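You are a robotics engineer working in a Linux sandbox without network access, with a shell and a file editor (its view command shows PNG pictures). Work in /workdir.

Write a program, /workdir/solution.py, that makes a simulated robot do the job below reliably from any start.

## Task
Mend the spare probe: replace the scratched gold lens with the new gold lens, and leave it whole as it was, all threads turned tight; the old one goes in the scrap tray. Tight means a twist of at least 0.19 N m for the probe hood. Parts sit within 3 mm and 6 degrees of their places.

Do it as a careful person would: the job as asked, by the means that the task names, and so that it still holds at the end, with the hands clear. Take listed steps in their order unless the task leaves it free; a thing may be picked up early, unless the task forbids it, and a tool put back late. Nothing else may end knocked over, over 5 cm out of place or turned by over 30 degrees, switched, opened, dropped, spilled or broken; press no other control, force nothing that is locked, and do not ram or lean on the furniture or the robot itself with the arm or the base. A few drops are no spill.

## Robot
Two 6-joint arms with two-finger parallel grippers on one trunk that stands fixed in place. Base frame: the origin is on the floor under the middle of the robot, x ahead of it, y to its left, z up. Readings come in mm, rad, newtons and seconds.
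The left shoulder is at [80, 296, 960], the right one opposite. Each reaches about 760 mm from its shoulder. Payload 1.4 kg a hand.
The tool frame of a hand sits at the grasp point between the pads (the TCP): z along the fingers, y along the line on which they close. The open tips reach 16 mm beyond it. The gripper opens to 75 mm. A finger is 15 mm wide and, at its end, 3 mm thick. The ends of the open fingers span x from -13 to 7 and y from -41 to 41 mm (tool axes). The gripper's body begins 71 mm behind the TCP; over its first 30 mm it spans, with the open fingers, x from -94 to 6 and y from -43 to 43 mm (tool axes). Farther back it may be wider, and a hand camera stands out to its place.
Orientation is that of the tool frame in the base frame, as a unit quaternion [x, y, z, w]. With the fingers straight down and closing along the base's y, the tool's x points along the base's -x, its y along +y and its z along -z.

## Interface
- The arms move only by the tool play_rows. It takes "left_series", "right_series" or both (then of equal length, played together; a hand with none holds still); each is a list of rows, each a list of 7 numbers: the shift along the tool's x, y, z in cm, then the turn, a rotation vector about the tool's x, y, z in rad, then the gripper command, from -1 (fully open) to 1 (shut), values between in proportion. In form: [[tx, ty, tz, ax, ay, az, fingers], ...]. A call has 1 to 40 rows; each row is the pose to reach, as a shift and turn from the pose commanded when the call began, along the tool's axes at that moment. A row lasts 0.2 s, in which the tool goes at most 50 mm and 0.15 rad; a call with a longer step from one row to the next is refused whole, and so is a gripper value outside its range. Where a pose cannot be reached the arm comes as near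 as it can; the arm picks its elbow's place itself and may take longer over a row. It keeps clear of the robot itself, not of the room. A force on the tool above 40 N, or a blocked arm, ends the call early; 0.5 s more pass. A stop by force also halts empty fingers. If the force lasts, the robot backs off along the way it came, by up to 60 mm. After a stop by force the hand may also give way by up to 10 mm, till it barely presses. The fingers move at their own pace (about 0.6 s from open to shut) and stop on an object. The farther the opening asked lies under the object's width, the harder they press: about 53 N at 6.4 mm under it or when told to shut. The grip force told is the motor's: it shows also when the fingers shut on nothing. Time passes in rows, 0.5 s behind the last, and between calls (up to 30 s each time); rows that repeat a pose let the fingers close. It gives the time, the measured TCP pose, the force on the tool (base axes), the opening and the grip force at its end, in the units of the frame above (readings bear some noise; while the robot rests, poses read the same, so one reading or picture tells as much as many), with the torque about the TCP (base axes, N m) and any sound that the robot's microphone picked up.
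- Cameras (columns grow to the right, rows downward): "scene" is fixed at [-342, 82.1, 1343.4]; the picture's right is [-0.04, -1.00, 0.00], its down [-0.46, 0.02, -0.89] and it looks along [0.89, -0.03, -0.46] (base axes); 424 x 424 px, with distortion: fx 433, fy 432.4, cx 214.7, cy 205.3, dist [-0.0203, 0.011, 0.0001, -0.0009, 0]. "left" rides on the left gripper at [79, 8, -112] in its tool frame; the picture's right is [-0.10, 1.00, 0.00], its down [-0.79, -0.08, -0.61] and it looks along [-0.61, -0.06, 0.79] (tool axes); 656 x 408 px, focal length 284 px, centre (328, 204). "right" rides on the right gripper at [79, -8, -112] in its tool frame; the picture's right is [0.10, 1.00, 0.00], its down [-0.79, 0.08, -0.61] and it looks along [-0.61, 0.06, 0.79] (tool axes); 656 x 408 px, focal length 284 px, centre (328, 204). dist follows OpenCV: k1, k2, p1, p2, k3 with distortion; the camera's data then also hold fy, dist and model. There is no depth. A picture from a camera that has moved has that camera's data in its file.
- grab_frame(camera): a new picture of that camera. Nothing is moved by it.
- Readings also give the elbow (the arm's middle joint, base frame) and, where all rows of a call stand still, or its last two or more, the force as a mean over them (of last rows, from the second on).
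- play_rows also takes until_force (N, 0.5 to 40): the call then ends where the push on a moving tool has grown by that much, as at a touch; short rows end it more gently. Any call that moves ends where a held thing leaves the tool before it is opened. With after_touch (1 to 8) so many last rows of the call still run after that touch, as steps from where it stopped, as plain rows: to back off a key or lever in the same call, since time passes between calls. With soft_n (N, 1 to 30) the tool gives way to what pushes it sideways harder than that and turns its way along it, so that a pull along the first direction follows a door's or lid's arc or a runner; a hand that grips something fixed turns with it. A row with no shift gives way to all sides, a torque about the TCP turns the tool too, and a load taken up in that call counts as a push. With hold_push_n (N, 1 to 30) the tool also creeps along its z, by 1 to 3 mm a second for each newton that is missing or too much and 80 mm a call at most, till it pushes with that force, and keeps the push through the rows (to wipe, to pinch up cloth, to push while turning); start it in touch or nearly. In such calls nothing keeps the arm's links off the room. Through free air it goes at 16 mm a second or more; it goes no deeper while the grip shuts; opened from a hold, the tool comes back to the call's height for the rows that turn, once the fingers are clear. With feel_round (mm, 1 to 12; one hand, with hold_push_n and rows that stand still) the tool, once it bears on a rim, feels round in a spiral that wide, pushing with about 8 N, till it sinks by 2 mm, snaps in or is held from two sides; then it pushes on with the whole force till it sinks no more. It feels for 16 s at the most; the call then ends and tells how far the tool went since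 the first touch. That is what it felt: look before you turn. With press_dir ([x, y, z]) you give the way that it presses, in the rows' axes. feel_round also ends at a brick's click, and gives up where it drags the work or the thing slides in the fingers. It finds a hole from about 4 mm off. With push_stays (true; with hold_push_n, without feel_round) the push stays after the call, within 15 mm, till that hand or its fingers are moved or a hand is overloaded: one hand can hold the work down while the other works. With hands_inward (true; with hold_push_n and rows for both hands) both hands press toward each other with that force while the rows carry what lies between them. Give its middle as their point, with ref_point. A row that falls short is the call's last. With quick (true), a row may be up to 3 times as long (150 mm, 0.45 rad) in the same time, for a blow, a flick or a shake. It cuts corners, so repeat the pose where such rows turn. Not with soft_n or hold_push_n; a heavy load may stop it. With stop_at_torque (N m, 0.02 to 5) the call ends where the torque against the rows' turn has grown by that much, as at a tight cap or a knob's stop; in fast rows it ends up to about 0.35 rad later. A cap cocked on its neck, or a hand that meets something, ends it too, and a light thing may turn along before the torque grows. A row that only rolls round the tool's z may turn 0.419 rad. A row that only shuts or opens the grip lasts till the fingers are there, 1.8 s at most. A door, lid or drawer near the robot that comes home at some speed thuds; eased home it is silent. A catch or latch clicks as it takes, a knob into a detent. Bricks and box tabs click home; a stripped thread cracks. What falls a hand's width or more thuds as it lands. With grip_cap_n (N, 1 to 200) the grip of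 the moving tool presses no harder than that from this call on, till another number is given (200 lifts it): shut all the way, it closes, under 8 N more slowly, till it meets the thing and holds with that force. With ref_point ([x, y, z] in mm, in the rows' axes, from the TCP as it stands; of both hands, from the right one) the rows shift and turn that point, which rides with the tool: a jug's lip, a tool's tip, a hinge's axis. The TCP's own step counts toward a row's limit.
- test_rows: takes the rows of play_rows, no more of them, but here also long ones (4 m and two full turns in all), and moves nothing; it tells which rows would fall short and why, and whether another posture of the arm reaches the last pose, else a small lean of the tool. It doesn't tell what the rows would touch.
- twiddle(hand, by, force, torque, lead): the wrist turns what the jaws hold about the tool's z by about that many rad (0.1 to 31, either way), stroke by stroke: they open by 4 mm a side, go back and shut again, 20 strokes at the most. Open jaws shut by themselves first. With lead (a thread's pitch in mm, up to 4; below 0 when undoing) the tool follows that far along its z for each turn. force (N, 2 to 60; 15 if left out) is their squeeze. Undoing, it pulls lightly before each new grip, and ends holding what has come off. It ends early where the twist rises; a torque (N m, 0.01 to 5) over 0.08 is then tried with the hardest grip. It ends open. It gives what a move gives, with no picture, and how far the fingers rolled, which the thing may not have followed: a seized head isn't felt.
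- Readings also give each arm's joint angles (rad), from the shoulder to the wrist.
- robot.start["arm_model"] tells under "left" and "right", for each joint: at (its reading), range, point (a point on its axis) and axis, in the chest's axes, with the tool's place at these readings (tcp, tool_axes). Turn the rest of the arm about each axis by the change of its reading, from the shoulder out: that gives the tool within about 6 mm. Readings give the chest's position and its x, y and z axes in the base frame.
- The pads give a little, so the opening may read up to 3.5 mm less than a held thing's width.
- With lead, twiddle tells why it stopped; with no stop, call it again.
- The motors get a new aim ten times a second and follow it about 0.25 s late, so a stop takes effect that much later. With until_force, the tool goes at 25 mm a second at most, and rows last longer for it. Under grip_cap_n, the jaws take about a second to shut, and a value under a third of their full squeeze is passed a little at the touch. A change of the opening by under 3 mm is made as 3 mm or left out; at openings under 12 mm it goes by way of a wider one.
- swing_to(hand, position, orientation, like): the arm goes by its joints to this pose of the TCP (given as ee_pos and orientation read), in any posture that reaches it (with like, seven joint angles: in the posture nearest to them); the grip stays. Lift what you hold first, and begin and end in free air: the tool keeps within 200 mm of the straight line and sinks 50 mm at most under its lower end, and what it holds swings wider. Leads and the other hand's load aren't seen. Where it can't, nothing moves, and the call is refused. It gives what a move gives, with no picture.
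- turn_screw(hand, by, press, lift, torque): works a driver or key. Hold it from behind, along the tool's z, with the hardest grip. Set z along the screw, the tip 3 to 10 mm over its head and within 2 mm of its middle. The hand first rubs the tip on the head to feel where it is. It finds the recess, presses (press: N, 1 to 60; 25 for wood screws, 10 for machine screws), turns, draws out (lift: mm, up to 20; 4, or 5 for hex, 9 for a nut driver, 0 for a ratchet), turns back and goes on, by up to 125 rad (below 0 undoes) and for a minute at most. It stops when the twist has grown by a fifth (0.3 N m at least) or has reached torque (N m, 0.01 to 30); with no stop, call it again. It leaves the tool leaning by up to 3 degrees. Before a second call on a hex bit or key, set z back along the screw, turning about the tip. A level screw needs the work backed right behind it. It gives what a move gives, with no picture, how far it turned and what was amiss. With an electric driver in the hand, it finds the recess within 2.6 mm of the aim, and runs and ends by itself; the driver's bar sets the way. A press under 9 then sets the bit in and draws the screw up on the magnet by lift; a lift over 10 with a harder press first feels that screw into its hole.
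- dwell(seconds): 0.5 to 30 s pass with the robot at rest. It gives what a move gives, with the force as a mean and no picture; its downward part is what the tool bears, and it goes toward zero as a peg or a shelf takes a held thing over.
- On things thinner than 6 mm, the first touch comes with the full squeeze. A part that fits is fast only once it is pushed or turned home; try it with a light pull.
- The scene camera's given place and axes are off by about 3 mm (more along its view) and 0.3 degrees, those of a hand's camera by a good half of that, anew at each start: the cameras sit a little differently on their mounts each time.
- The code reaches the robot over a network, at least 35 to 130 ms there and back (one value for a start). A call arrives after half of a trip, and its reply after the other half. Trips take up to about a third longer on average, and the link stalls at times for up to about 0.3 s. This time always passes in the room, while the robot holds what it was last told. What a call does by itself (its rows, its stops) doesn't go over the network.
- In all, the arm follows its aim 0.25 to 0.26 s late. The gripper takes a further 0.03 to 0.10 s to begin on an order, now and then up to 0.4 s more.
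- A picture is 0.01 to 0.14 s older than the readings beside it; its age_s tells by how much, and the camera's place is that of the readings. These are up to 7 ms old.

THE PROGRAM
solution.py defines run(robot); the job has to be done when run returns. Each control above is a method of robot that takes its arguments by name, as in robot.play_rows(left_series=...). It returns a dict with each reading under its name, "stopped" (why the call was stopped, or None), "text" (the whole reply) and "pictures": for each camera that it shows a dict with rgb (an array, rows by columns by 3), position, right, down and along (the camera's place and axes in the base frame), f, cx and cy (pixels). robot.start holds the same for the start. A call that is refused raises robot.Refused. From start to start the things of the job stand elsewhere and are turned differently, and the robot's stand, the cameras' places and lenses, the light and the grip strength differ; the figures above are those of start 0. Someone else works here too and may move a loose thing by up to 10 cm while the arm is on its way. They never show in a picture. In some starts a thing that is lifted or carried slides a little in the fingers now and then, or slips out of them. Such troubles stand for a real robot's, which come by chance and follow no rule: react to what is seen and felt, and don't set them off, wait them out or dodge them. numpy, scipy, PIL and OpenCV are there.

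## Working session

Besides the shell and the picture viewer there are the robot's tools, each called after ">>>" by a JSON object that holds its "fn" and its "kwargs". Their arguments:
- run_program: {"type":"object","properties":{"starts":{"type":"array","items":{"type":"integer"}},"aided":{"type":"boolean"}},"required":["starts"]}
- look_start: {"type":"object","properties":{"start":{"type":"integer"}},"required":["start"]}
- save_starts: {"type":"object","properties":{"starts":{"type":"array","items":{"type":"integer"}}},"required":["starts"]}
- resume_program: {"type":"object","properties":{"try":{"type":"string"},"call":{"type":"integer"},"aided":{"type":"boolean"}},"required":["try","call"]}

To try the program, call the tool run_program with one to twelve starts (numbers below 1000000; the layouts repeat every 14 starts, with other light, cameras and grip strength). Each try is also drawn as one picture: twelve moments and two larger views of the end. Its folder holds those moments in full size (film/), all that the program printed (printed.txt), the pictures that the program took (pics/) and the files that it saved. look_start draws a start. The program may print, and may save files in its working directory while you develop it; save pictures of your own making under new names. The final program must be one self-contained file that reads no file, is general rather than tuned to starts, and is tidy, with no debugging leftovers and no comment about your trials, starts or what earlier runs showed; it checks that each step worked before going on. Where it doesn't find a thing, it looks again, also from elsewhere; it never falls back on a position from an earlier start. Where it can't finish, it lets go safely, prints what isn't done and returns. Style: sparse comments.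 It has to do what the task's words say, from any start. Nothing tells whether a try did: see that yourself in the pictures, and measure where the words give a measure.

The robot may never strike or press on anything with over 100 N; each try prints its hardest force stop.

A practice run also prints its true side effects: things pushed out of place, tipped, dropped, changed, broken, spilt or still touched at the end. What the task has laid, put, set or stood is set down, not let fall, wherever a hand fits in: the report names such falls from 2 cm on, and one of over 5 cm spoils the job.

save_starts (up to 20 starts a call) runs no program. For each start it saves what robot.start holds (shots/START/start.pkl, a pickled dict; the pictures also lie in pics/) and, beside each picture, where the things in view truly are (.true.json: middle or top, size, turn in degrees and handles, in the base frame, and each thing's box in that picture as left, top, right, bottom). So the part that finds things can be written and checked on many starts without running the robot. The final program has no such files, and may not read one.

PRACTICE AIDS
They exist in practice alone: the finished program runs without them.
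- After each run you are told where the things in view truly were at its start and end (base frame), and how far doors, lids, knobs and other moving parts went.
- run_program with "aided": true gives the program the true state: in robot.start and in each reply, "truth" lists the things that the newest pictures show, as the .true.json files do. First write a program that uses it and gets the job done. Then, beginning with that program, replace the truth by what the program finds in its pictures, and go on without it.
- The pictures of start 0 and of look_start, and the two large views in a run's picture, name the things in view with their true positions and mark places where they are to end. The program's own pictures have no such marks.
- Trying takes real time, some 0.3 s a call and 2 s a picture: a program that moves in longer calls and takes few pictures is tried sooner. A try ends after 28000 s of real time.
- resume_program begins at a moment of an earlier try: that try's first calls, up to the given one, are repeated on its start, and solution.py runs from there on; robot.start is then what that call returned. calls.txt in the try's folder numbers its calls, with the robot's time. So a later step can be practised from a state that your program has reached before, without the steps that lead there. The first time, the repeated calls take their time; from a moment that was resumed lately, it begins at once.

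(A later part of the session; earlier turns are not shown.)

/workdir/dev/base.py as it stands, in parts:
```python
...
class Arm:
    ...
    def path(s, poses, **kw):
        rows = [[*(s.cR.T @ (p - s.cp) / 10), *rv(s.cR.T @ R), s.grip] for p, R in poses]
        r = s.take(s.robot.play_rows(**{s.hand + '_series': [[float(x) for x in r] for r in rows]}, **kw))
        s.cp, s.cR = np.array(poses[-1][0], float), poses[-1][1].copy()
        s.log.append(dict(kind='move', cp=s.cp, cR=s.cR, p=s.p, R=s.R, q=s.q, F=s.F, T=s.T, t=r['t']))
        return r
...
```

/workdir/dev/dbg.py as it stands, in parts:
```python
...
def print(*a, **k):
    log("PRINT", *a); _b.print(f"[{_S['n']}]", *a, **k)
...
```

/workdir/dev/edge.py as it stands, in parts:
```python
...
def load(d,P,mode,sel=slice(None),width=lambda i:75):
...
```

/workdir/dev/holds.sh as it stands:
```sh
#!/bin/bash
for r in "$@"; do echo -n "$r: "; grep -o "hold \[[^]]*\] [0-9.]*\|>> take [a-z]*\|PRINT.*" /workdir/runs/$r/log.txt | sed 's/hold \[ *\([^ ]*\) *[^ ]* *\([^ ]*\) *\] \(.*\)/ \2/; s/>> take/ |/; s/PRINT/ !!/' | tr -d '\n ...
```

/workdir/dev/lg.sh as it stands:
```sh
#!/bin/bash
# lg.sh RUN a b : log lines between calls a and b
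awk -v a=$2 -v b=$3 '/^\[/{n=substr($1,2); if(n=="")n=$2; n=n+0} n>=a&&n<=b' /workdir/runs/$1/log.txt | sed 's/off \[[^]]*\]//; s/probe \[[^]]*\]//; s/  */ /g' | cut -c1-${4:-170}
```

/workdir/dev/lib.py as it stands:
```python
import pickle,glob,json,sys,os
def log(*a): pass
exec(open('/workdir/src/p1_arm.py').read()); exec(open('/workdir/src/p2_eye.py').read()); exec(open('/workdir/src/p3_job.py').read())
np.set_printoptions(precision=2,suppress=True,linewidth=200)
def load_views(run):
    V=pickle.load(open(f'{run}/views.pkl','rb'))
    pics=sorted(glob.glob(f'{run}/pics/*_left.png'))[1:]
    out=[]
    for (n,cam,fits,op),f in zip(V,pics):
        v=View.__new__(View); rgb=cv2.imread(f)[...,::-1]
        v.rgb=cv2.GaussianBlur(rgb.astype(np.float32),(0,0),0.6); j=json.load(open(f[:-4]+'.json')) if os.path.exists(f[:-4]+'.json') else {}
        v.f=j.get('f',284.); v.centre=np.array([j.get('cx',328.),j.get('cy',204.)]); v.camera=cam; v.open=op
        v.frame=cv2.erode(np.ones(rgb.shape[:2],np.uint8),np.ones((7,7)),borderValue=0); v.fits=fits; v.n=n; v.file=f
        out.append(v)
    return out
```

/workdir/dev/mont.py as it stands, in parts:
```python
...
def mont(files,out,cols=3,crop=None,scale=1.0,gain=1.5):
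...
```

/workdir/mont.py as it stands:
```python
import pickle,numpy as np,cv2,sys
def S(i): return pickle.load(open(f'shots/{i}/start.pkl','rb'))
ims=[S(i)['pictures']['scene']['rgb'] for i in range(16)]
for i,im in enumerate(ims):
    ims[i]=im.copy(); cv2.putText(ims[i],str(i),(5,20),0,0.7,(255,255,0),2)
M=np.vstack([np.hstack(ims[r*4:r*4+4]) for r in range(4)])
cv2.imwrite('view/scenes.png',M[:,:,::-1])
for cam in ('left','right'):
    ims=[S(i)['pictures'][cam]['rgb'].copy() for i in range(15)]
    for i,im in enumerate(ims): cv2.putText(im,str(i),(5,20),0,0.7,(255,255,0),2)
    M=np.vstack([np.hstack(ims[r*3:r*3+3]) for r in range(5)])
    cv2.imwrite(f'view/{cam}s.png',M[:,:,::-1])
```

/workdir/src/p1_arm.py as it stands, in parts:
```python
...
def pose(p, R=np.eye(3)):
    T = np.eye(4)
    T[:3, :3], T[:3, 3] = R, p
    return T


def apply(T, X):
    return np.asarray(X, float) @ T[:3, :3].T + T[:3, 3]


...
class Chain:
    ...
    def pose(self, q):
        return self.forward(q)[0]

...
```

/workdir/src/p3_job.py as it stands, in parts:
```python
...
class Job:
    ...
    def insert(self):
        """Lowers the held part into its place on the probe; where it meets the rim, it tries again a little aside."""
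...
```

>>> {"fn": "run_program", "kwargs": {"starts": [99,101,109,111,107,108], "aided": true}}

```text
start 99: the program ran to its end; ended at 789 s after 445 calls; force stops 0; side effects: none; picture: runs/018_start99/film.png
truly, at the start (base frame, mm): gold lens middle [518.0, -39.0, 750.0], turned 105.0 degrees; red stop ring middle [513.0, 159.0, 849.0], turned -45.0 degrees; probe hood middle [513.0, 159.0, 837.0], turned -45.0 degrees; scrap tray top [654.0, 88.0, 743.0], turned -45.0 degrees; brown mailer right back ear middle [170.0, 525.0, 741.0], turned to 0.0 degrees (shut 90.0, open 0.0); brown mailer right lid wing middle [221.0, 592.0, 741.0], turned to 0.0 degrees (shut 90.0, open 0.0); brown mailer right wall top middle [141.0, 439.0, 741.0], turned to 0.0 degrees (shut 90.0, open 0.0); brown mailer right inner wall middle [164.0, 416.0, 741.0], turned to 0.0 degrees (shut 90.0, open 0.0); brown mailer right outer wall middle [118.0, 461.0, 741.0], turned to -0.0 degrees (shut 90.0, open 0.0); optical flat case middle [272.0, 385.0, 749.0], turned -47.0 degrees; brown mailer back wall middle [94.0, 603.0, 741.0], turned to -0.0 degrees (shut 90.0, open 0.0); brown mailer lid middle [152.0, 661.0, 741.0], turned to -0.0 degrees (shut 90.0, open 0.0); sphere case middle [202.0, 315.0, 752.0], turned -47.0 degrees; brown mailer middle [35.0, 544.0, 741.0], turned -45.0 degrees; brown mailer tuck flap middle [207.0, 716.0, 741.0], turned to -0.0 degrees (shut 90.0, open 0.0); brown mailer front wall middle [-23.0, 486.0, 741.0], turned to 0.0 degrees (shut 90.0, open 0.0)
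truly, at the end (base frame, mm): gold lens middle [518.0, -39.0, 750.0], turned 105.0 degrees; blue lens middle [471.0, 36.0, 750.0], turned -60.0 degrees; red stop ring middle [424.0, 239.0, 750.0], turned -51.0 degrees; probe hood middle [411.0, 109.0, 772.0], turned 102.0 degrees; scratched gold lens middle [427.0, 333.0, 750.0], turned -23.0 degrees; scrap tray top [654.0, 88.0, 743.0], turned -45.0 degrees; optical flat case middle [272.0, 385.0, 749.0], turned -47.0 degrees; sphere case middle [202.0, 315.0, 752.0], turned -47.0 degrees; brown mailer right inner wall middle [164.0, 416.0, 741.0], turned to 0.0 degrees (shut 90.0, open 0.0); brown mailer right outer wall middle [118.0, 461.0, 741.0], turned to -0.0 degrees (shut 90.0, open 0.0); leaflet middle [710.0, 318.0, 873.0], turned -35.0 degrees; brown mailer right back ear middle [170.0, 525.0, 741.0], turned to 0.0 degrees (shut 90.0, open 0.0); scrap tray middle [654.0, 88.0, 752.0], turned -45.0 degrees
truly, parts that move: brown mailer right back ear turns from 90 (shut) to 0 (open) degrees: 0 at the start, 0 to 0 on the way, 0 at the end; brown mailer right lid wing turns from 90 (shut) to 0 (open) degrees: 0 at the start, 0 to 0 on the way, 0 at the end; brown mailer right wall top turns from 90 (shut) to 0 (open) degrees: 0 at the start, 0 to 0 on the way, 0 at the end; brown mailer right inner wall turns from 90 (shut) to 0 (open) degrees: 0 at the start, 0 to 0 on the way, 0 at the end; brown mailer right outer wall turns from 90 (shut) to 0 (open) degrees: -0 at the start, -0 to -0 on the way, -0 at the end; brown mailer back wall turns from 90 (shut) to 0 (open) degrees: -0 at the start, -0 to -0 on the way, -0 at the end; brown mailer lid turns from 90 (shut) to 0 (open) degrees: -0 at the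 start, -0 to -0 on the way, -0 at the end; brown mailer tuck flap turns from 90 (shut) to 0 (open) degrees: -0 at the start, -0 to -0 on the way, -0 at the end
[269] Mishap: the scratched lens does not come off.
[305] Mishap: the scratched lens does not come to rest at the table's height.
[335] Mishap: the scratched lens is not where it was.
[352] Mishap: the scratched lens is not where it was.
[373] Mishap: the scratched lens is not where it was.
[393] Mishap: the scratched lens is not where it was.
[414] Mishap: the scratched lens is not where it was.
[431] Mishap: the scratched lens is not where it was.
[441] Stopped: the same step keeps failing. Not done: the scratched lens is not in the tray; the blue ring is not on the probe; the red ring is not on the probe; the hood is not on the probe; the new lens is not on the probe; the hood is not checked as tight.

start 101: the program ran to its end; ended at 1095 s after 635 calls; force stops 0; side effects: none; picture: runs/018_start101/film.png
truly, at the start (base frame, mm): gold lens middle [543.0, -96.0, 750.0], turned 157.0 degrees; red stop ring middle [442.0, 159.0, 849.0], turned -45.0 degrees; probe hood middle [442.0, 159.0, 837.0], turned -45.0 degrees; scrap tray top [482.0, 16.0, 743.0], turned 92.0 degrees; leaflet middle [528.0, 306.0, 873.0], turned -47.0 degrees; scrap tray middle [482.0, 16.0, 752.0], turned 92.0 degrees
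truly, at the end (base frame, mm): red stop ring middle [442.0, 159.0, 849.0], turned -79.0 degrees; probe hood middle [442.0, 159.0, 837.0], turned 133.0 degrees; scratched gold lens middle [485.0, 14.0, 754.0], turned -29.0 degrees; scrap tray top [482.0, 16.0, 743.0], turned 92.0 degrees; leaflet middle [528.0, 306.0, 873.0], turned -47.0 degrees; optical flat case middle [202.0, 385.0, 749.0], turned -47.0 degrees; scrap tray middle [482.0, 16.0, 752.0], turned 92.0 degrees
[404] Mishap: it slipped out of the fingers.

start 109: the program ran to its end; ended at 463 s after 252 calls; force stops 0; side effects: pr front is still touched; pr stop is still touched; picture: runs/018_start109/film.png
truly, at the start (base frame, mm): gold lens middle [497.0, 185.0, 750.0], turned -5.0 degrees; red stop ring middle [407.0, 124.0, 849.0], turned -45.0 degrees; probe hood middle [407.0, 124.0, 837.0], turned -45.0 degrees; scrap tray top [513.0, 72.0, 743.0], turned 128.0 degrees; leaflet middle [548.0, 364.0, 873.0], turned -37.0 degrees; scrap tray middle [513.0, 72.0, 752.0], turned 128.0 degrees; brown mailer right inner wall middle [58.0, 381.0, 741.0], turned to 0.0 degrees (shut 90.0, open 0.0)
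truly, at the end (base frame, mm): gold lens middle [497.0, 185.0, 750.0], turned -5.0 degrees; blue lens middle [359.0, 253.0, 750.0], turned -25.0 degrees; red stop ring middle [360.0, 253.0, 765.0], turned -25.0 degrees; probe hood middle [330.0, 48.0, 772.0], turned 120.0 degrees; scratched gold lens middle [407.0, 123.0, 819.0], turned -45.0 degrees; scrap tray top [513.0, 72.0, 743.0], turned 128.0 degrees; leaflet middle [548.0, 364.0, 873.0], turned -37.0 degrees; scrap tray middle [513.0, 72.0, 752.0], turned 128.0 degrees; brown mailer right inner wall middle [58.0, 381.0, 741.0], turned to 0.0 degrees (shut 90.0, open 0.0); brown mailer right back ear middle [64.0, 490.0, 741.0], turned to 0.0 degrees (shut 90.0, open 0.0); brown mailer right outer wall middle [12.0, 426.0, 741.0], turned to -0.0 degrees (shut 90.0, open 0.0); brown mailer right lid wing middle [115.0, 556.0, 741.0], turned to 0.0 degrees (shut 90.0, open 0.0); brown mailer right front ear middle [-52.0, 375.0, 741.0], turned to -0.0 degrees (shut 90.0, open 0.0)
truly, parts that move: brown mailer right inner wall turns from 90 (shut) to 0 (open) degrees: 0 at the start, 0 to 0 on the way, 0 at the end; brown mailer right back ear turns from 90 (shut) to 0 (open) degrees: 0 at the start, 0 to 0 on the way, 0 at the end; brown mailer right lid wing turns from 90 (shut) to 0 (open) degrees: 0 at the start, 0 to 0 on the way, 0 at the end; brown mailer right outer wall turns from 90 (shut) to 0 (open) degrees: -0 at the start, -0 to -0 on the way, -0 at the end; brown mailer right front ear turns from 90 (shut) to 0 (open) degrees: -0 at the start, -0 to -0 on the way, -0 at the end
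[175] Mishap: the red ring does not come to rest at the table's height.
[182] Mishap: the red ring does not come to rest at the table's height.
[189] Mishap: the red ring does not come to rest at the table's height.
[196] Mishap: the red ring does not come to rest at the table's height.
[203] Mishap: the red ring does not come to rest at the table's height.
[210] Mishap: the red ring does not come to rest at the table's height.
[217] Mishap: the red ring does not come to rest at the table's height.
[224] Mishap: the red ring does not come to rest at the table's height.
[231] Mishap: the red ring does not come to rest at the table's height.
[231] Stopped: the same step keeps failing. Not done: the scratched lens is not in the tray; the red ring is not on the probe; the hood is not on the probe; the new lens is not on the probe; the hood is not checked as tight.
[238] Mishap: the red ring does not come to rest at the table's height.
[245] Mishap: the red ring does not come to rest at the table's height.
[252] Mishap: the red ring does not come to rest at the table's height.

start 111: the program ran to its end; ended at 1182 s after 680 calls; force stops 0; side effects: none; picture: runs/018_start111/film.png
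truly, at the start (base frame, mm): gold lens middle [468.0, 166.0, 750.0], turned -168.0 degrees; probe hood middle [513.0, 88.0, 837.0], turned -45.0 degrees; scrap tray top [634.0, -21.0, 743.0], turned -91.0 degrees; optical flat case middle [272.0, 315.0, 749.0], turned -47.0 degrees; sphere case middle [202.0, 244.0, 752.0], turned -47.0 degrees; leaflet middle [612.0, 332.0, 873.0], turned -57.0 degrees; brown mailer right back ear middle [170.0, 455.0, 741.0], turned to 0.0 degrees (shut 90.0, open 0.0); brown mailer right lid wing middle [221.0, 521.0, 741.0], turned to 0.0 degrees (shut 90.0, open 0.0)
truly, at the end (base frame, mm): red stop ring middle [513.0, 89.0, 849.0], turned -46.0 degrees; probe hood middle [513.0, 88.0, 837.0], turned 138.0 degrees; scratched gold lens middle [643.0, -17.0, 754.0], turned -16.0 degrees; scrap tray top [634.0, -21.0, 743.0], turned -91.0 degrees; leaflet middle [612.0, 332.0, 873.0], turned -57.0 degrees; brown mailer right back ear middle [170.0, 455.0, 741.0], turned to 0.0 degrees (shut 90.0, open 0.0); brown mailer right lid wing middle [221.0, 521.0, 741.0], turned to 0.0 degrees (shut 90.0, open 0.0); brown mailer back wall middle [94.0, 533.0, 741.0], turned to -0.0 degrees (shut 90.0, open 0.0)
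truly, parts that move: brown mailer right back ear turns from 90 (shut) to 0 (open) degrees: 0 at the start, 0 to 0 on the way, 0 at the end; brown mailer right lid wing turns from 90 (shut) to 0 (open) degrees: 0 at the start, 0 to 0 on the way, 0 at the end; brown mailer back wall turns from 90 (shut) to 0 (open) degrees: -0 at the start, -0 to -0 on the way, -0 at the end; brown mailer lid turns from 90 (shut) to 0 (open) degrees: -0 at the start, -0 to -0 on the way, -0 at the end
[347] Mishap: the blue ring is not where it was.

start 107: the program ran to its end; ended at 1135 s after 654 calls; force stops 0; side effects: none; picture: runs/018_start107/film.png
truly, at the start (base frame, mm): gold lens middle [434.0, 3.0, 750.0], turned -13.0 degrees; red stop ring middle [442.0, 159.0, 849.0], turned -45.0 degrees; probe hood middle [442.0, 159.0, 837.0], turned -45.0 degrees; scrap tray top [547.0, 127.0, 743.0], turned 57.0 degrees; optical flat case middle [202.0, 385.0, 749.0], turned -47.0 degrees; leaflet middle [605.0, 387.0, 873.0], turned -50.0 degrees; scrap tray middle [547.0, 127.0, 752.0], turned 57.0 degrees; brown mailer right back ear middle [99.0, 525.0, 741.0], turned to 0.0 degrees (shut 90.0, open 0.0)
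truly, at the end (base frame, mm): red stop ring middle [441.0, 159.0, 849.0], turned -45.0 degrees; probe hood middle [442.0, 159.0, 837.0], turned 145.0 degrees; scratched gold lens middle [551.0, 126.0, 754.0], turned -60.0 degrees; scrap tray top [548.0, 127.0, 743.0], turned 57.0 degrees; optical flat case middle [202.0, 385.0, 749.0], turned -47.0 degrees; leaflet middle [605.0, 387.0, 873.0], turned -50.0 degrees; scrap tray middle [548.0, 127.0, 752.0], turned 57.0 degrees; brown mailer right back ear middle [99.0, 525.0, 741.0], turned to 0.0 degrees (shut 90.0, open 0.0); brown mailer right lid wing middle [151.0, 592.0, 741.0], turned to 0.0 degrees (shut 90.0, open 0.0)
truly, parts that move: brown mailer right back ear turns from 90 (shut) to 0 (open) degrees: 0 at the start, 0 to 0 on the way, 0 at the end; brown mailer right lid wing turns from 90 (shut) to 0 (open) degrees: 0 at the start, 0 to 0 on the way, 0 at the end

start 108: the program ran to its end; ended at 561 s after 314 calls; force stops 0; side effects: pr front is still touched; pr worn is still touched; picture: runs/018_start108/film.png
truly, at the start (base frame, mm): gold lens middle [383.0, 70.0, 750.0], turned -92.0 degrees; red stop ring middle [477.0, 124.0, 849.0], turned -45.0 degrees; probe hood middle [477.0, 124.0, 837.0], turned -45.0 degrees; scrap tray top [569.0, 61.0, 743.0], turned -113.0 degrees; sphere case middle [166.0, 279.0, 752.0], turned -47.0 degrees; optical flat case middle [237.0, 350.0, 749.0], turned -47.0 degrees; scrap tray middle [569.0, 61.0, 752.0], turned -113.0 degrees; brown mailer right inner wall middle [128.0, 381.0, 741.0], turned to 0.0 degrees (shut 90.0, open 0.0); leaflet middle [632.0, 331.0, 873.0], turned -56.0 degrees
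truly, at the end (base frame, mm): gold lens middle [383.0, 70.0, 750.0], turned -92.0 degrees; blue lens middle [461.0, 280.0, 766.0], turned -21.0 degrees; red stop ring middle [427.0, -17.0, 750.0], turned -64.0 degrees; probe hood middle [387.0, 208.0, 772.0], turned 148.0 degrees; scratched gold lens middle [461.0, 280.0, 751.0], turned -23.0 degrees; scrap tray top [569.0, 61.0, 743.0], turned -113.0 degrees; leaflet middle [632.0, 331.0, 873.0], turned -56.0 degrees; optical flat case middle [237.0, 350.0, 749.0], turned -47.0 degrees; scrap tray middle [569.0, 61.0, 752.0], turned -113.0 degrees; sphere case middle [166.0, 279.0, 752.0], turned -47.0 degrees; brown mailer right inner wall middle [128.0, 381.0, 741.0], turned to 0.0 degrees (shut 90.0, open 0.0)
truly, parts that move: brown mailer right inner wall turns from 90 (shut) to 0 (open) degrees: 0 at the start, 0 to 0 on the way, 0 at the end
[230] Mishap: the blue ring does not come to rest at the table's height.
[238] Mishap: the blue ring does not come to rest at the table's height.
[245] Mishap: the blue ring does not come to rest at the table's height.
[253] Mishap: the blue ring does not come to rest at the table's height.
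[260] Mishap: the blue ring does not come to rest at the table's height.
[268] Mishap: the blue ring does not come to rest at the table's height.
[275] Mishap: the blue ring does not come to rest at the table's height.
[283] Mishap: the blue ring does not come to rest at the table's height.
[291] Mishap: the blue ring does not come to rest at the table's height.
[291] Stopped: the same step keeps failing. Not done: the scratched lens is not in the tray; the blue ring is not on the probe; the red ring is not on the probe; the hood is not on the probe; the new lens is not on the probe; the hood is not checked as tight.
[299] Mishap: the blue ring does not come to rest at the table's height.
[306] Mishap: the blue ring does not come to rest at the table's height.
[314] Mishap: the blue ring does not come to rest at the table's height.
```

```bash
cd /workdir; dev/holds.sh $(ls runs | grep '^018') | sed 's/!! Mishap: the [a-z]* [a-z]* does not come to rest[^.]*.//g' | cut -c1-330; dev/lg.sh 018_start99 255 352 200 | head -90
```

```text
018_start101:  | hood -19.5 -19.4 | red 4.9 4.7 | blue 5. 5. | scratched 5.7 5.4 | new 3.8 3.8 3.7 | blue 12.3 12.4 12.2 12.5 | red 5.4 !! Mishap: it slipped out of the fingers. | red 5.1 5.5 5.4 5.3 5.3 | hood -19.6 -19.6 -19.5 -19.5 -19.5
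018_start107:  | hood -19.4 -19.4 | red 6.6 7.3 | blue 5.1 5.4 | scratched 4.5 4.9 | new 3.7 3.3 3.8 3.9 3.2 | blue 4.7 4.9 4.6 4.4 | red 3.8 3.6 3.6 | hood -20. -20.1 -20. -20. -20.2 -20.2
018_start108:  | hood -21.6 -21.4 | red 5.1 5.2 | blue 2.7 2.4  2.  2.3  2.3  2.  1.9  1.3  2.  2.6  !! Stopped: the same step keeps failing. Not done: the scratched lens is not in the tray; the blue ring is not on the probe; the red ring is not on the probe; the hood is not on the probe; the new lens is not on the probe; the ho
018_start109:  | hood -19.1 -18.9 | red 5.7 5.6  5.6  5.5  5.3  5.3  5.3  5.5  5.4  5.2  !! Stopped: the same step keeps failing. Not done: the scratched lens is not in the tray; the red ring is not on the probe; the hood is not on the probe; the new lens is not on the probe; the hood is not checked as tight. 5.2  5.2  5.1 
018_start111:  | hood -19.1 -19. | red 7.8 7.8 | blue 5.5 5.6 | scratched 6.4 6.2 | new 6. 5.7 5.6 5.6 5.5 | blue !! Mishap: the blue ring is not where it was. | blue 4.3 4.3 4.1 4.1 4.3 | red 3.8 4. 3.6 3.7 3.5 | hood -19.6 -19.4 -19.4 -19.4 -19.4 -19.3
018_start99:  | hood -20. -19.9 | red 5.1 5.7 | blue 6. 6.2 | scratched !! Mishap: the scratched lens does not come off. | scratched 9.3 9.4  9.2 | scratched !! Mishap: the scratched lens is not where it was. | scratched !! Mishap: the scratched lens is not where it was. | scratched !! Mishap: the scratched lens is not where it 
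[ 255 485.8] look 31 ['0.60'] 
[ 269 508.1] PRINT Mishap: the scratched lens does not come off.
[ 269 508.1] >> let_go
[ 272 512.4] >> locate scratched lens [512.9 167.5 832.5]
[ 273 512.4] look 32 ['0.67'] 
[ 273 512.4] check_probe scratched lens 0 0.81 [ 0.6 -0.2 -0.8] [-0.5 0.4]
[ 276 517.8] look 33 ['0.62'] 
[ 276 517.8] tray 0.44 (array([675.7, 101.9]), 47)
[ 276 517.8] refit blue ring 0.42 col 0.68 [481.2 38.8 762.1] None
[ 276 517.8] cands blue ring [481.2 40.7 740. ]
[ 276 517.8] refit blue ring 0.43 col 0.68 [481.2 40.7 761. ] None
[ 276 517.8] refit red ring 0.56 col 0.68 [433.6 243.1 758.7] (array([434.1, 244. , 755.7]), array([0., 0., 1.]))
[ 276 517.8] refit new lens 0.63 col 0.63 [529.5 -33. 759.4] (array([531.7, -36.4, 758.2]), array([0., 0., 1.]))
[ 276 517.8] >> take scratched lens [664.3 105.5 743. ]
[ 276 517.8] pitch scratched lens 1.17 40.0
[ 279 525.0] look 34 ['0.71'] 
[ 283 530.2] look 35 ['0.61'] 
[ 287 535.1] look 36 ['0.60'] 
[ 295 546.5] look 37 ['0.64', '0.62', '0.66'] held [ 2.5 -0.8 113.4] lean [ 0.6 -0.2] hold [-7.2 0.1 9.3] 40.2 
 T scratched gold lens: [514.0, 159.0, 843.0] z[833.0, 854.0] tilt 0 yaw -45.0
[ 295 546.5] >> set_down [664.3 105.5 743. ]
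[ 299 553.9] look 38 ['0.63', '0.63'] held [138.5 -59. 70.7] lean [ 1. -0.4] hold [-7.3 -0. 9.4] 40.5 
 T scratched gold lens: [648.0, 99.0, 798.0] z[788.0, 809.0] tilt 1 yaw -77.0
[ 299 553.9] tray 1.0 (array([669.1, 92. ]), 136)
[ 299 553.9] refit new lens 0.86 col 0.85 [529.5 -33. 759.4] (array([529.4, -37.1, 761.8]), array([0., 0., 1.]))
[ 305 564.0] PRINT Mishap: the scratched lens does not come to rest at the table's height.
[ 305 564.0] >> let_go
[ 305 564.0] spot scratched lens [432. 340. 740.]
[ 305 564.0] >> set_down [432. 340. 740.]
[ 308 573.7] look 39 ['0.65', '0.64'] held [-88.3 174.5 58.9] lean [0.4 0.2] hold [-7.2 -0. 9.2] 40.7 
 T scratched gold lens: [425.0, 332.0, 790.0] z[779.0, 800.0] tilt 1 yaw -23.0
[ 308 573.7] tray 0.25 (array([654.9, 91.3]), 121)
[ 308 573.7] refit red ring 0.81 col 0.78 [433.6 243.1 758.7] (array([433.6, 245.3, 757.7]), array([0., 0., 1.]))
[ 317 588.8] >> release
[ 321 592.9] look 40 [] 
 T scratched gold lens: [427.0, 333.0, 750.0] z[740.0, 761.0] tilt 0 yaw -23.0
[ 321 592.9] refit scratched lens 0.89 col 0.34 [435.4 340.2 761. ] (array([435.8, 340.5, 758.7]), array([0., 0., 1.]))
[ 321 592.9] >> locate scratched lens [435.8 340.5 758.7]
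[ 322 592.9] look 41 ['0.49'] 
[ 322 592.9] check_probe scratched lens 0 0.0 [ 0.5 0.6 -1.6] [2.5 4.3]
[ 322 592.9] check_probe scratched lens 6.0 0.0 [-1.8 -0.8 -5.8] [ 0.6 -0.2]
[ 322 592.9] cands scratched lens [433.6 340.4 740. ]
[ 325 597.7] look 42 ['0.60'] 
[ 325 597.7] cands scratched lens [437. 339.3 740. ]
[ 325 597.7] identify 0 0 0.78 [-1.8 -0.3 -1.3] [ 0.4 0.2 -0. ]
[ 325 597.7] identify 0 180 0.57 [ 5.4 -0.9 -13.5] [1. 0.2 0. ]
[ 325 597.7] identify 0 90 0.37 [13.5 1.3 -1.7] [-0. 0.5 5.2]
[ 325 597.7] identify 30 90 0.42 [12.2 11.1 -4.2] [ 0.2 -0.4 2.4]
[ 325 597.7] identify 60 90 0.54 [-4.3 -0.5 -6.4] [ 1.7 -0.7 16.5]
[ 325 597.7] identify 90 90 0.53 [-1.3 -1.4 -5.5] [ 1.1 -0.1 -10.7]
[ 325 597.7] identify 120 90 0.48 [-4.3 2.8 -4.3] [ 0.3 0.2 -0.8]
[ 325 597.7] identify 150 90 0.45 [ 5.9 0.6 -13.6] [ 0.6 0.9 -4.6]
[ 325 597.7] identify 180 90 0.46 [-6.6 -0. -4. ] [-0. -0.7 -0.6]
[ 325 597.7] identify 210 90 0.39 [-6.5 -0.4 -4.3] [ -0.2 0.4 -11. ]
[ 325 597.7] identify 240 90 0.42 [ 5.1 0.2 -12.7] [-0.9 0.6 -9.9]
[ 325 597.7] identify 270 90 0.36 [-2. 0.7 -4. ] [0. 0. 9.6]
[ 325 597.7] identify 300 90 0.46 [-3.7 2.2 -5.7] [0.1 0.1 0.9]
[ 325 597.7] identify 330 90 0.33 [-0.1 -2.7 -0.9] [ -0.6 -0.9 -13. ]
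[ 325 597.7] identified scratched lens [433.6 340.4 740. ] (array([435.2, 339.1, 759.6]), array([0., 0., 1.]))
[ 328 603.4] look 43 ['0.64'] 
[ 328 603.4] tray 0.5 (array([673.3, 103.5]), 47)
[ 328 603.4] refit blue ring 0.53 col 0.68 [481.2 38.8 762.1] None
[ 328 603.4] cands blue ring [479.8 40.6 740. ]
[ 328 603.4] refit blue ring 0.53 col 0.69 [479.8 40.6 761. ] None
[ 328 603.4] refit red ring 0.68 col 0.7 [433.6 243.1 758.7] (array([434.7, 243.8, 755.6]), array([0., 0., 1.]))
[ 328 603.4] refit new lens 0.58 col 0.59 [529.5 -33. 759.4] (array([529.4, -30.5, 760.1]), array([0., 0., 1.]))
[ 328 603.4] >> take scratched lens [661.9 107.2 743. ]
[ 328 603.4] pitch scratched lens 1.17 40.0
[ 331 610.4] look 44 [] 
[ 331 610.4] refit scratched lens 0.89 col 0.46 [435.2 339.1 759.6] (array([439.3, 341.2, 760.5]), array([0., 0., 1.]))
[ 335 615.5] look 45 [] 
[ 335 615.5] refit scratched lens 0.6 col 0.06 [439.3 341.2 760.5] None
[ 335 615.5] PRINT Mishap: the scratched lens is not where it was.
[ 335 615.5] >> let_go
[ 338 620.1] >> locate scratched lens [435.2 339.1 759.6]
[ 339 620.1] look 46 ['0.60'] 
[ 339 620.1] check_probe scratched lens 0 0.0 [-0.1 -0.2 1.2] [1.2 0.7]
[ 339 620.1] check_probe scratched lens 6.0 0.0 [-0.9 0.4 -1.9] [-0.4 0.7]
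[ 339 620.1] cands scratched lens [435.4 339.1 740. ]
[ 342 624.6] look 47 ['0.63'] 
[ 342 624.6] cands scratched lens [436.8 339.4 740. ]
[ 342 624.6] identify 0 0 0.82 [-1.9 -0.1 0.5] [ 0.3 0.1 -0. ]
[ 342 624.6] identify 0 180 0.5 [-4.5 -0. 4.1] [ 0.2 -0.2 0. ]
[ 342 624.6] identify 0 90 0.37 [14.2 -1.2 -1.4] [ 0. 0.2 -0.7]
[ 342 624.6] identify 30 90 0.4 [11.2 11.2 -0.6] [ 0.1 -0.2 3.4]
[ 342 624.6] identify 60 90 0.37 [-4.8 0.6 -3.9] [ 1. -0.5 8.1]
[ 342 624.6] identify 90 90 0.53 [-2.6 -1. -2.3] [ 0.4 -0. -6.4]
[ 342 624.6] identify 120 90 0.36 [-4.9 2.4 -2.4] [0.6 0.4 2.3]
[ 342 624.6] identify 150 90 0.36 [ 5.8 0.8 -11.6] [ 0.6 0.9 -4.2]
[ 342 624.6] identify 180 90 0.44 [-8.5 0.3 1. ] [ 0. -0. 1.]
```

```bash
cd /workdir; cat dev/an4.py; python3 dev/an4.py runs/018_start99 297 306; grep -h "pitch" runs/018_start109/log.txt runs/018_start108/log.txt; python3 dev/mont.py runs/018_start99/v0{299,331,335}.jpg runs/018_start109/v01{6,7}*.jpg -c 2 -s 0.5 -g 1; ls runs/018_start109/v01{6,7}*.jpg
```

```text
import pickle,sys,numpy as np
np.set_printoptions(precision=0,suppress=True,linewidth=220,formatter={'float':lambda x:f"{x:6.1f}"})
P=pickle.load(open(sys.argv[1]+'/plays.pkl','rb'))
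a,b=int(sys.argv[2]),int(sys.argv[3])
for p in P:
    if a<=p['n']<=b:
        print(f"{p['n']:4d} {'/'.join(p['who'][:3])[:24]:24s}",'H' if p['held'] else ' ','dq',1000*(p['q']-p['q0']),'lag',1000*(p['aims'][-1]-p['q']),'F',np.array(p['F']),'Mz',p['M'][2])
 297 follow/travel/set_down   H dq [ -50.6  769.9 -1238.6  539.2 -369.0 -478.0] lag [ -11.2   36.3  -40.0   28.9  -17.3  -15.2] F [  -7.9    1.7   -0.2] Mz 0.04
 298 follow/move/travel       H dq [   0.9   12.5   57.5  -48.7   -2.7   -2.0] lag [  -3.9   30.2   -2.1  -26.1   -6.7   -3.1] F [  -1.6   -0.8    1.5] Mz -0.01
 300 creep/settle/set_down    H dq [  18.1  -13.1   83.0  -75.6    8.9    9.0] lag [   1.9  -31.7    5.5  -19.5    7.9    9.4] F [   4.6   -0.2   -0.8] Mz -0.1
 301 follow/move/set_down     H dq [  -3.2    8.8   52.5  -82.7   -2.3    0.2] lag [  -3.6   33.8    2.0  -22.2   -1.7    9.5] F [   0.6   -0.2    0.7] Mz -0.02
 302 creep/glide/set_down     H dq [  -1.9    1.6   -3.0   -4.0   -8.9    1.9] lag [  -2.7   28.4   -8.1  -19.6  -11.2   11.8] F [  -0.6    0.5    0.5] Mz -0.05
 303 creep/glide/set_down     H dq [   3.9    1.4   -1.4    2.9    3.9    7.1] lag [   1.5   30.0   -9.7   21.7   12.8   10.4] F [  -3.3    0.8    0.9] Mz -0.01
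 304 creep/glide/set_down     H dq [  -2.4    4.5   -0.0    0.2    1.4   -0.2] lag [  -2.3   29.3  -11.1    0.8   15.6   -1.1] F [  -3.3    2.1    1.6] Mz -0.05
 305 creep/glide/set_down     H dq [  -0.4   -1.1    3.4   -8.2   -1.0   -2.0] lag [  -4.3   35.4  -14.5  -15.3  -15.2  -15.2] F [  -0.5    0.5    1.0] Mz 0.07
 306 follow/move/travel       H dq [  -0.9  -48.4  -96.3  149.8   -0.3    2.0] lag [  -3.7  -38.9  -29.6   25.6   -2.6   -3.8] F [  -0.5    0.2   -1.6] Mz -0.02
[  92  232.5] pitch hood 12.0 16.0
[ 146  311.8] pitch red ring 12.0 16.0
[  98  242.7] pitch hood 12.0 16.0
[ 149  318.0] pitch red ring 12.0 16.0
[ 195  382.8] pitch blue ring 12.0 16.0
runs/018_start109/v0167.jpg
runs/018_start109/v0171.jpg
runs/018_start109/v0178.jpg
```

View /workdir/view/m.png

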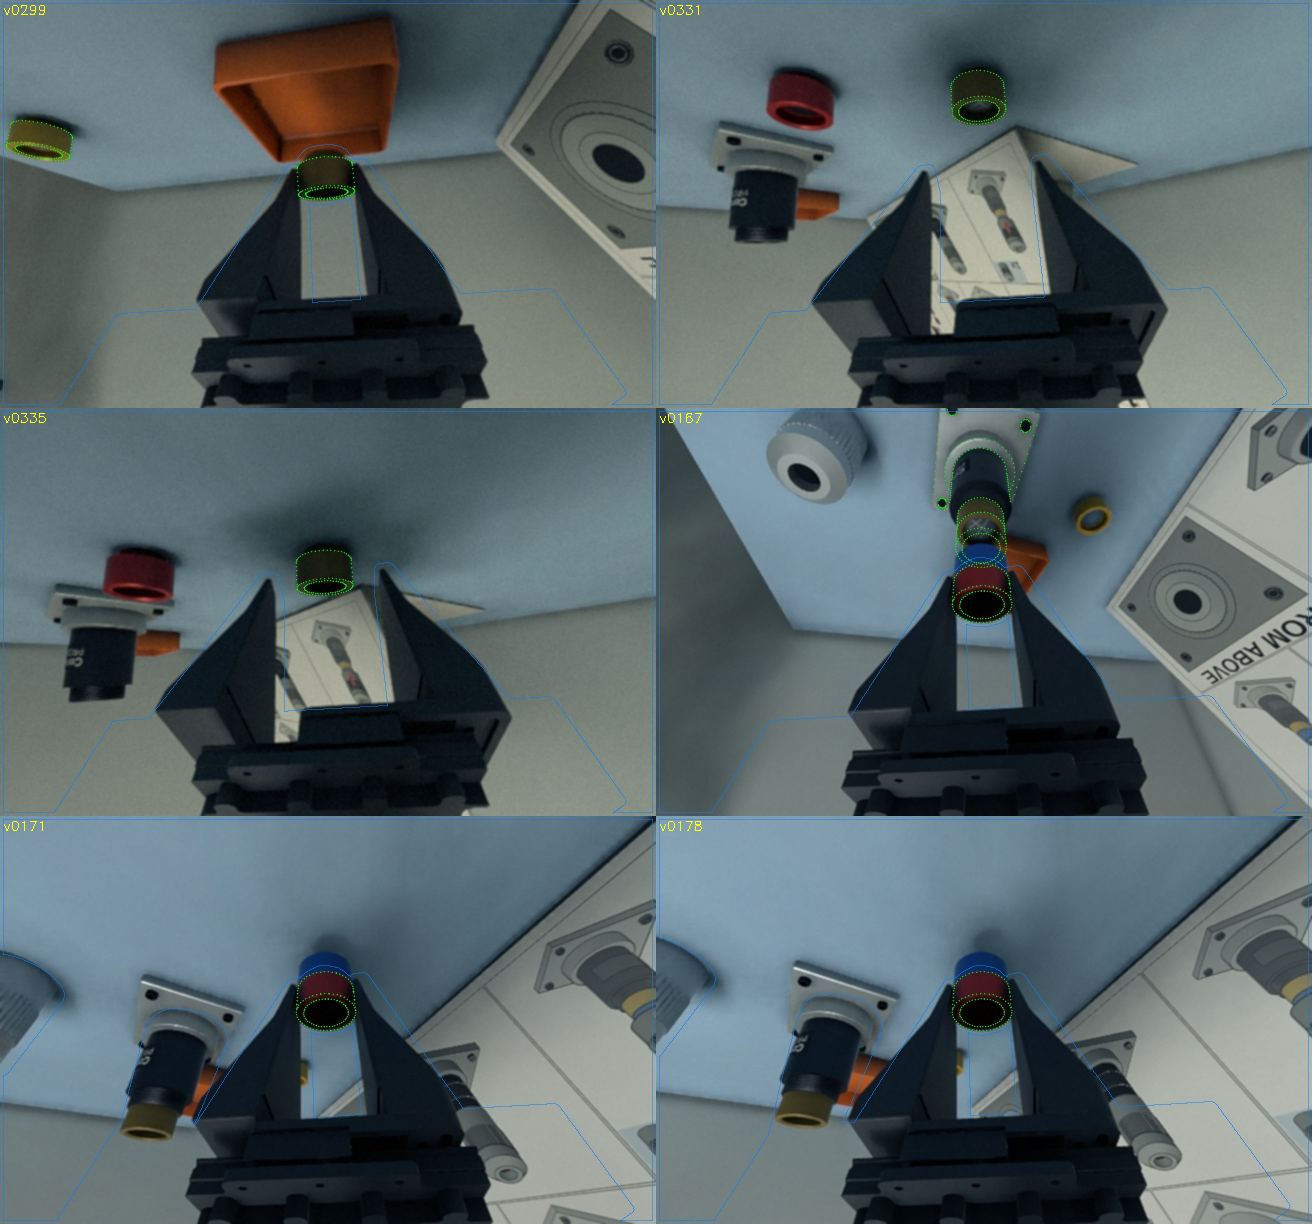

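```bash
cd /workdir; cat dev/t_tips.py; python3 - <<'E'
import glob,cv2,numpy as np,sys
sys.path.insert(0,'dev')
from mont import mont
ims=[]
for r in ['018_start109','018_start108','018_start99','018_start111']:
    fs=sorted(glob.glob(f'runs/{r}/pics/*_left.png'))
    st=np.array([cv2.imread(f) for f in fs[5:8]])
    ims.append(st.max(0))
mont(ims,'view/m.png',2,(200,130,460,330),2.5,2.0)
E
```

```text
import sys,glob,json,cv2,numpy as np,pickle
from scipy.spatial.transform import Rotation as R
out=[]
for s in (10,9,5,0):
    st=pickle.load(open(f'shots/{s}/start.pkl','rb'))
    p=st['pictures']['left']; im=p['rgb']
    T=np.eye(4); T[:3,:3]=R.from_quat(st['left_orientation']).as_matrix(); T[:3,3]=st['left_ee_pos']
    C=np.eye(4); C[:3,:3]=np.c_[p['right'],p['down'],p['along']]; C[:3,3]=p['position']
    M=np.linalg.inv(C)@T; w=st['left_gripper_width']/2
    big=cv2.resize(np.clip((im[...,::-1]/255.)**0.6*255,0,255).astype(np.uint8),None,fx=6,fy=6,interpolation=cv2.INTER_CUBIC)
    row=[]
    for sd in (-1,1):
        for x,y,z,c in [(5,0,16,(0,0,255)),(-10,0,16,(0,255,0)),(5,3,16,(255,0,0)),(-10,3,16,(0,255,255)),(5,0,0,(255,0,255))]:
            Y=M[:3,:3]@[x,sd*(w+y),z]+M[:3,3]; u=np.array([p['cx'],p['cy']])+p['f']*Y[:2]/Y[2]
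            cv2.circle(big,tuple(int(v) for v in u*6+2.5),3,c,-1)
        x0,y0=(u*6).astype(int)
        row.append(big[y0-130:y0+170,x0-130:x0+130])
    out.append(np.hstack(row))
cv2.imwrite('view/m.png',np.vstack([np.hstack(out[:2]),np.hstack(out[2:])]))
```

View /workdir/view/m.png

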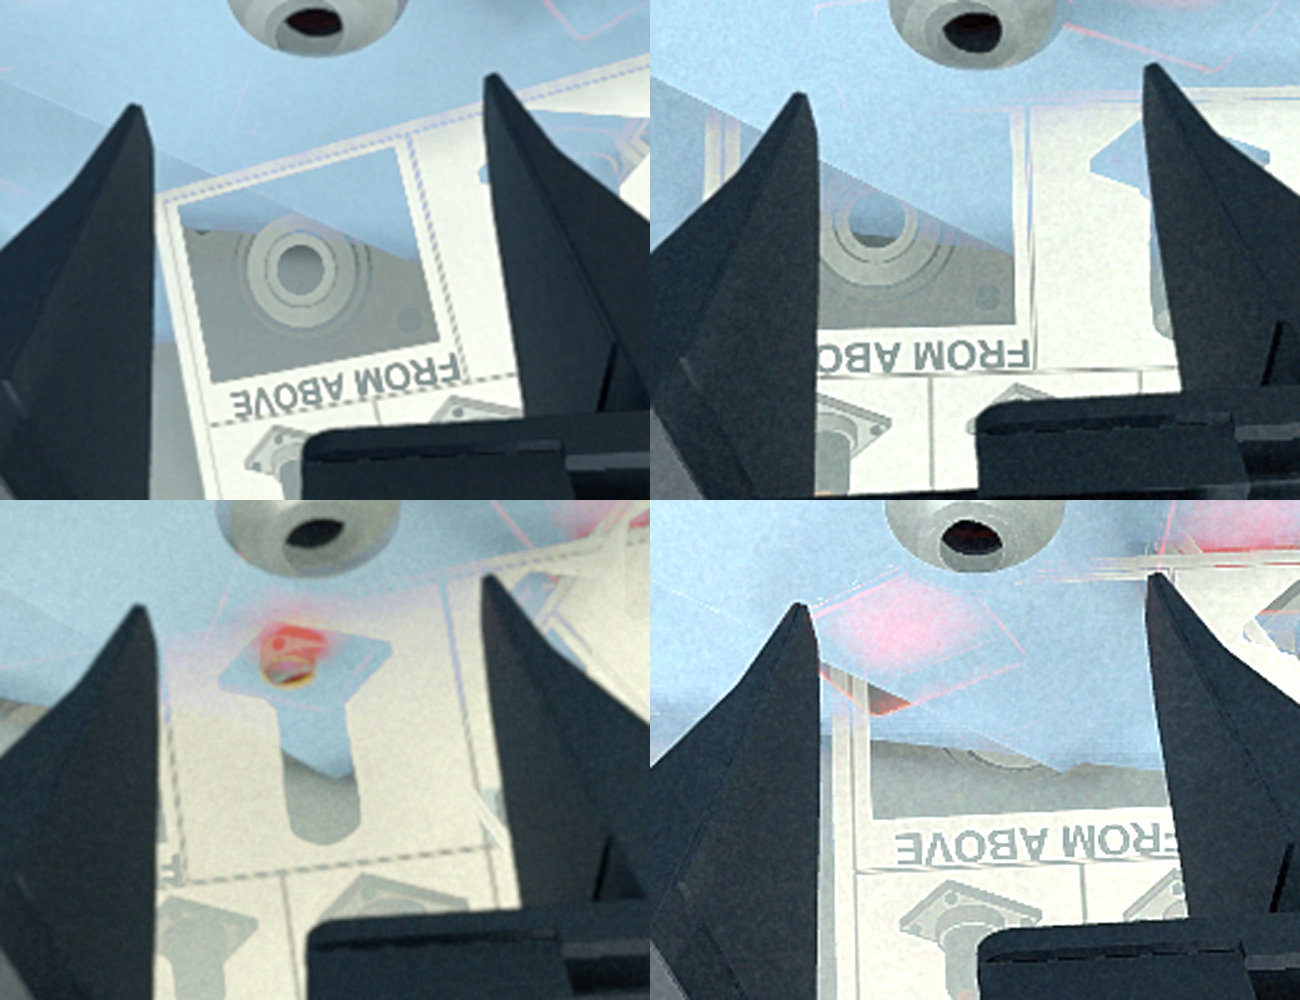

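```bash
cd /workdir; cat > dev/t_tips2.py <<'E'
exec(open('/workdir/dev/lib.py').read())
from scipy import ndimage
def tips(run):
    fs=sorted(glob.glob(f'{run}/pics/*_left.png'))
    P=pickle.load(open(f'{run}/plays.pkl','rb')); V=pickle.load(open(f'{run}/views.pkl','rb'))
    ws=[[p['width'] for p in P if p['n']<v[0]][-1] for v in V]
    idx=[i for i,w in enumerate(ws) if w>60][:3]
    st=np.array([cv2.imread(fs[i+1])[...,1] for i in idx]).max(0).astype(np.float32)
    out=[]
    for x0,y0 in ((256,170),(398,158)):
        c=st[y0-12:y0+14,x0-12:x0+18] if x0>300 else st[y0-12:y0+14,x0-18:x0+12]
        big=cv2.resize(c,None,fx=8,fy=8,interpolation=cv2.INTER_CUBIC)
        lo,hi=np.percentile(big,3),np.percentile(big,60)
        m=big<(lo+hi)/2
        l,n=ndimage.label(m); k=np.bincount(l[-1][l[-1]>0]).argmax(); m=l==k
        ys,xs=np.nonzero(m); top=ys.min()
        sel=ys<top+40
        out.append([(xs[sel].mean()+.5)/8-.5+(x0-12 if x0>300 else x0-18),(top+.5)/8-.5+y0-12])
    return np.array(out),np.mean([ws[i] for i in idx]),V,fs,[ws[i] for i in idx]
M=pose([79,8,-112],Rotation.from_matrix(np.c_[[-0.10,1,0],[-0.79,-0.08,-0.61],[-0.61,-0.06,0.79]]).as_matrix())
for run in sorted(glob.glob('runs/01[678]_start*')):
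    try: u,w,V,fs,ws=tips(run)
    except Exception as e: print(run,e); continue
    j=json.load(open(fs[1][:-4]+'.json')) if os.path.exists(fs[1][:-4]+'.json') else {}
    f=j.get('f',284.)
    X=np.array([[5,-(w/2+1.9),16],[5,w/2+1.9,16]])
    def res(t):
        Y=apply(inv(M),X-t); return (np.array([328,204])+f*Y[:,:2]/Y[:,2:]-u).ravel()
    from scipy.optimize import least_squares
    r=least_squares(res,np.zeros(3))
    rings=[apply(M@C,[0,0,0])+r.x for v in V for (ring,C,sc) in v[2][:1] if ring and sc>0.5 and 100<C[2,3]<160 and abs((M@C)[2,3]-5)<9]
    print(run[5:],round(w,1),f,u.ravel(),'seat',r.x,'res',round(norm(r.fun),2),'z',np.array([x[2] for x in rings[:9]]).round(1))
E
python3 dev/t_tips2.py; ls runs/018_start109/pics | head -5
```

```text
016_start10 70.3 284.5 [257.91 170.69 398.77 158.56] seat [ 0.35 -0.27 -2.48] res 0.19 z [6.4 6.1 7.2 6.8 4.9 5.7 4.8 5.2 4.9]
016_start9 70.5 284.5 [253.78 166.81 400.14 153.94] seat [-4.04  0.02  0.83] res 0.1 z [7.8 8.3 8.2 8.4 7.7 8.1 7.7 7.4 6.7]
017_start100 70.4 284.5 [253.55 172.94 398.59 160.31] seat [-1.05  0.77  1.81] res 0.06 z [7.6 8.1 7.  7.6 6.2 6.4 9.  6.2 6.7]
017_start101 70.3 284.5 [256.71 172.69 397.19 160.69] seat [ 1.31  0.55 -2.13] res 0.22 z [7.8 7.8 8.  9.2 8.6 9.6 9.5 8.6 8.6]
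017_start102 70.2 284.5 [259.24 169.81 399.72 157.56] seat [ 0.13 -0.9  -2.97] res 0.1 z [8.  8.5 8.6 8.8 9.4 9.4 8.3 6.2 6. ]
017_start103 69.9 284.5 [251.26 171.06 397.47 158.69] seat [-2.91  1.43  3.15] res 0.35 z [ 9.7 10.3  9.9 10.2 10.  10.1  9.7  7.9  7.4]
017_start104 70.2 284.5 [255.82 171.06 401.17 158.44] seat [-2.   -0.56  1.78] res 0.12 z [ 9.2  9.4  7.6  7.9 10.7 10.3  8.5  8.1  7.7]
017_start105 69.6 284.5 [256.73 173.06 399.33 160.81] seat [-0.34 -0.18  1.08] res 0.17 z [8.3 8.9 8.  8.1 7.7 7.8 7.3 6.5 5.9]
017_start106 70.2 284.5 [254.76 170.19 397.55 158.19] seat [-1.07  0.73 -0.63] res 0.42 z [ 8.6  8.5  9.5 10.6  9.3  9.1  6.7  6.3  5.8]
017_start109 70.5 284.5 [252.86 171.06 397.14 158.94] seat [-1.28  1.31  0.46] res 0.4 z []
017_start110 70.1 284.5 [254.31 171.19 399.69 158.44] seat [-2.18  0.18  2.03] res 0.03 z [8.4 8.5 9.1 9.8 9.1 9.4 7.4 7.3 6.9]
runs/017_start111 zero-size array to reduction operation maximum which has no identity
017_start98 69.4 284.5 [261.66 169.44 399.42 157.19] seat [ 0.68 -1.43 -4.24] res 0.06 z [7.  6.8 7.6 7.6 7.6 7.5 6.5 6.3 5.9]
017_start99 69.9 284.5 [254.72 171.44 395.94 159.31] seat [-0.14  1.25 -1.12] res 0.21 z [ 6.9  8.4  8.5  8.9 11.3 11.   8.3  9.   8.2]
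018_start101 70.3 284.5 [256.71 172.56 397.23 160.69] seat [ 1.27  0.54 -2.12] res 0.31 z [6.1 5.9 6.3 6.3 7.4 7.1 9.1 5.5 5.6]
018_start107 69.6 284.5 [253.07 171.19 398.54 158.81] seat [-2.7   0.73  3.03] res 0.3 z [ 8.5  9.1  6.8  7.1  6.2  6.7 14.9  6.   5.5]
018_start108 70.2 284.5 [258.89 166.44 401.24 154.69] seat [-2.04 -1.4  -2.31] res 0.63 z [4.8 4.9 2.2 2.  1.5 1.8 1.9 1.5 1.5]
018_start109 70.5 284.5 [252.85 171.06 397.11 158.81] seat [-1.3   1.31  0.44] res 0.32 z [4.9 4.8 4.8 4.7 4.5 4.5 4.5 4.7 4.6]
018_start111 69.8 284.5 [258.9  170.56 402.77 158.56] seat [-1.54 -1.73  1.01] res 0.47 z [ 8.7  8.7  6.5  6.6  8.2  8.  15.   7.5  7.8]
018_start99 69.9 284.5 [254.72 171.44 395.92 159.19] seat [-0.16  1.25 -1.14] res 0.12 z [ 5.1  5.7  6.   6.3 10.4 10.5 10.2  9.8  9.8]
000_left.json
000_left.png
000_right.json
000_right.png
000_scene.json
```

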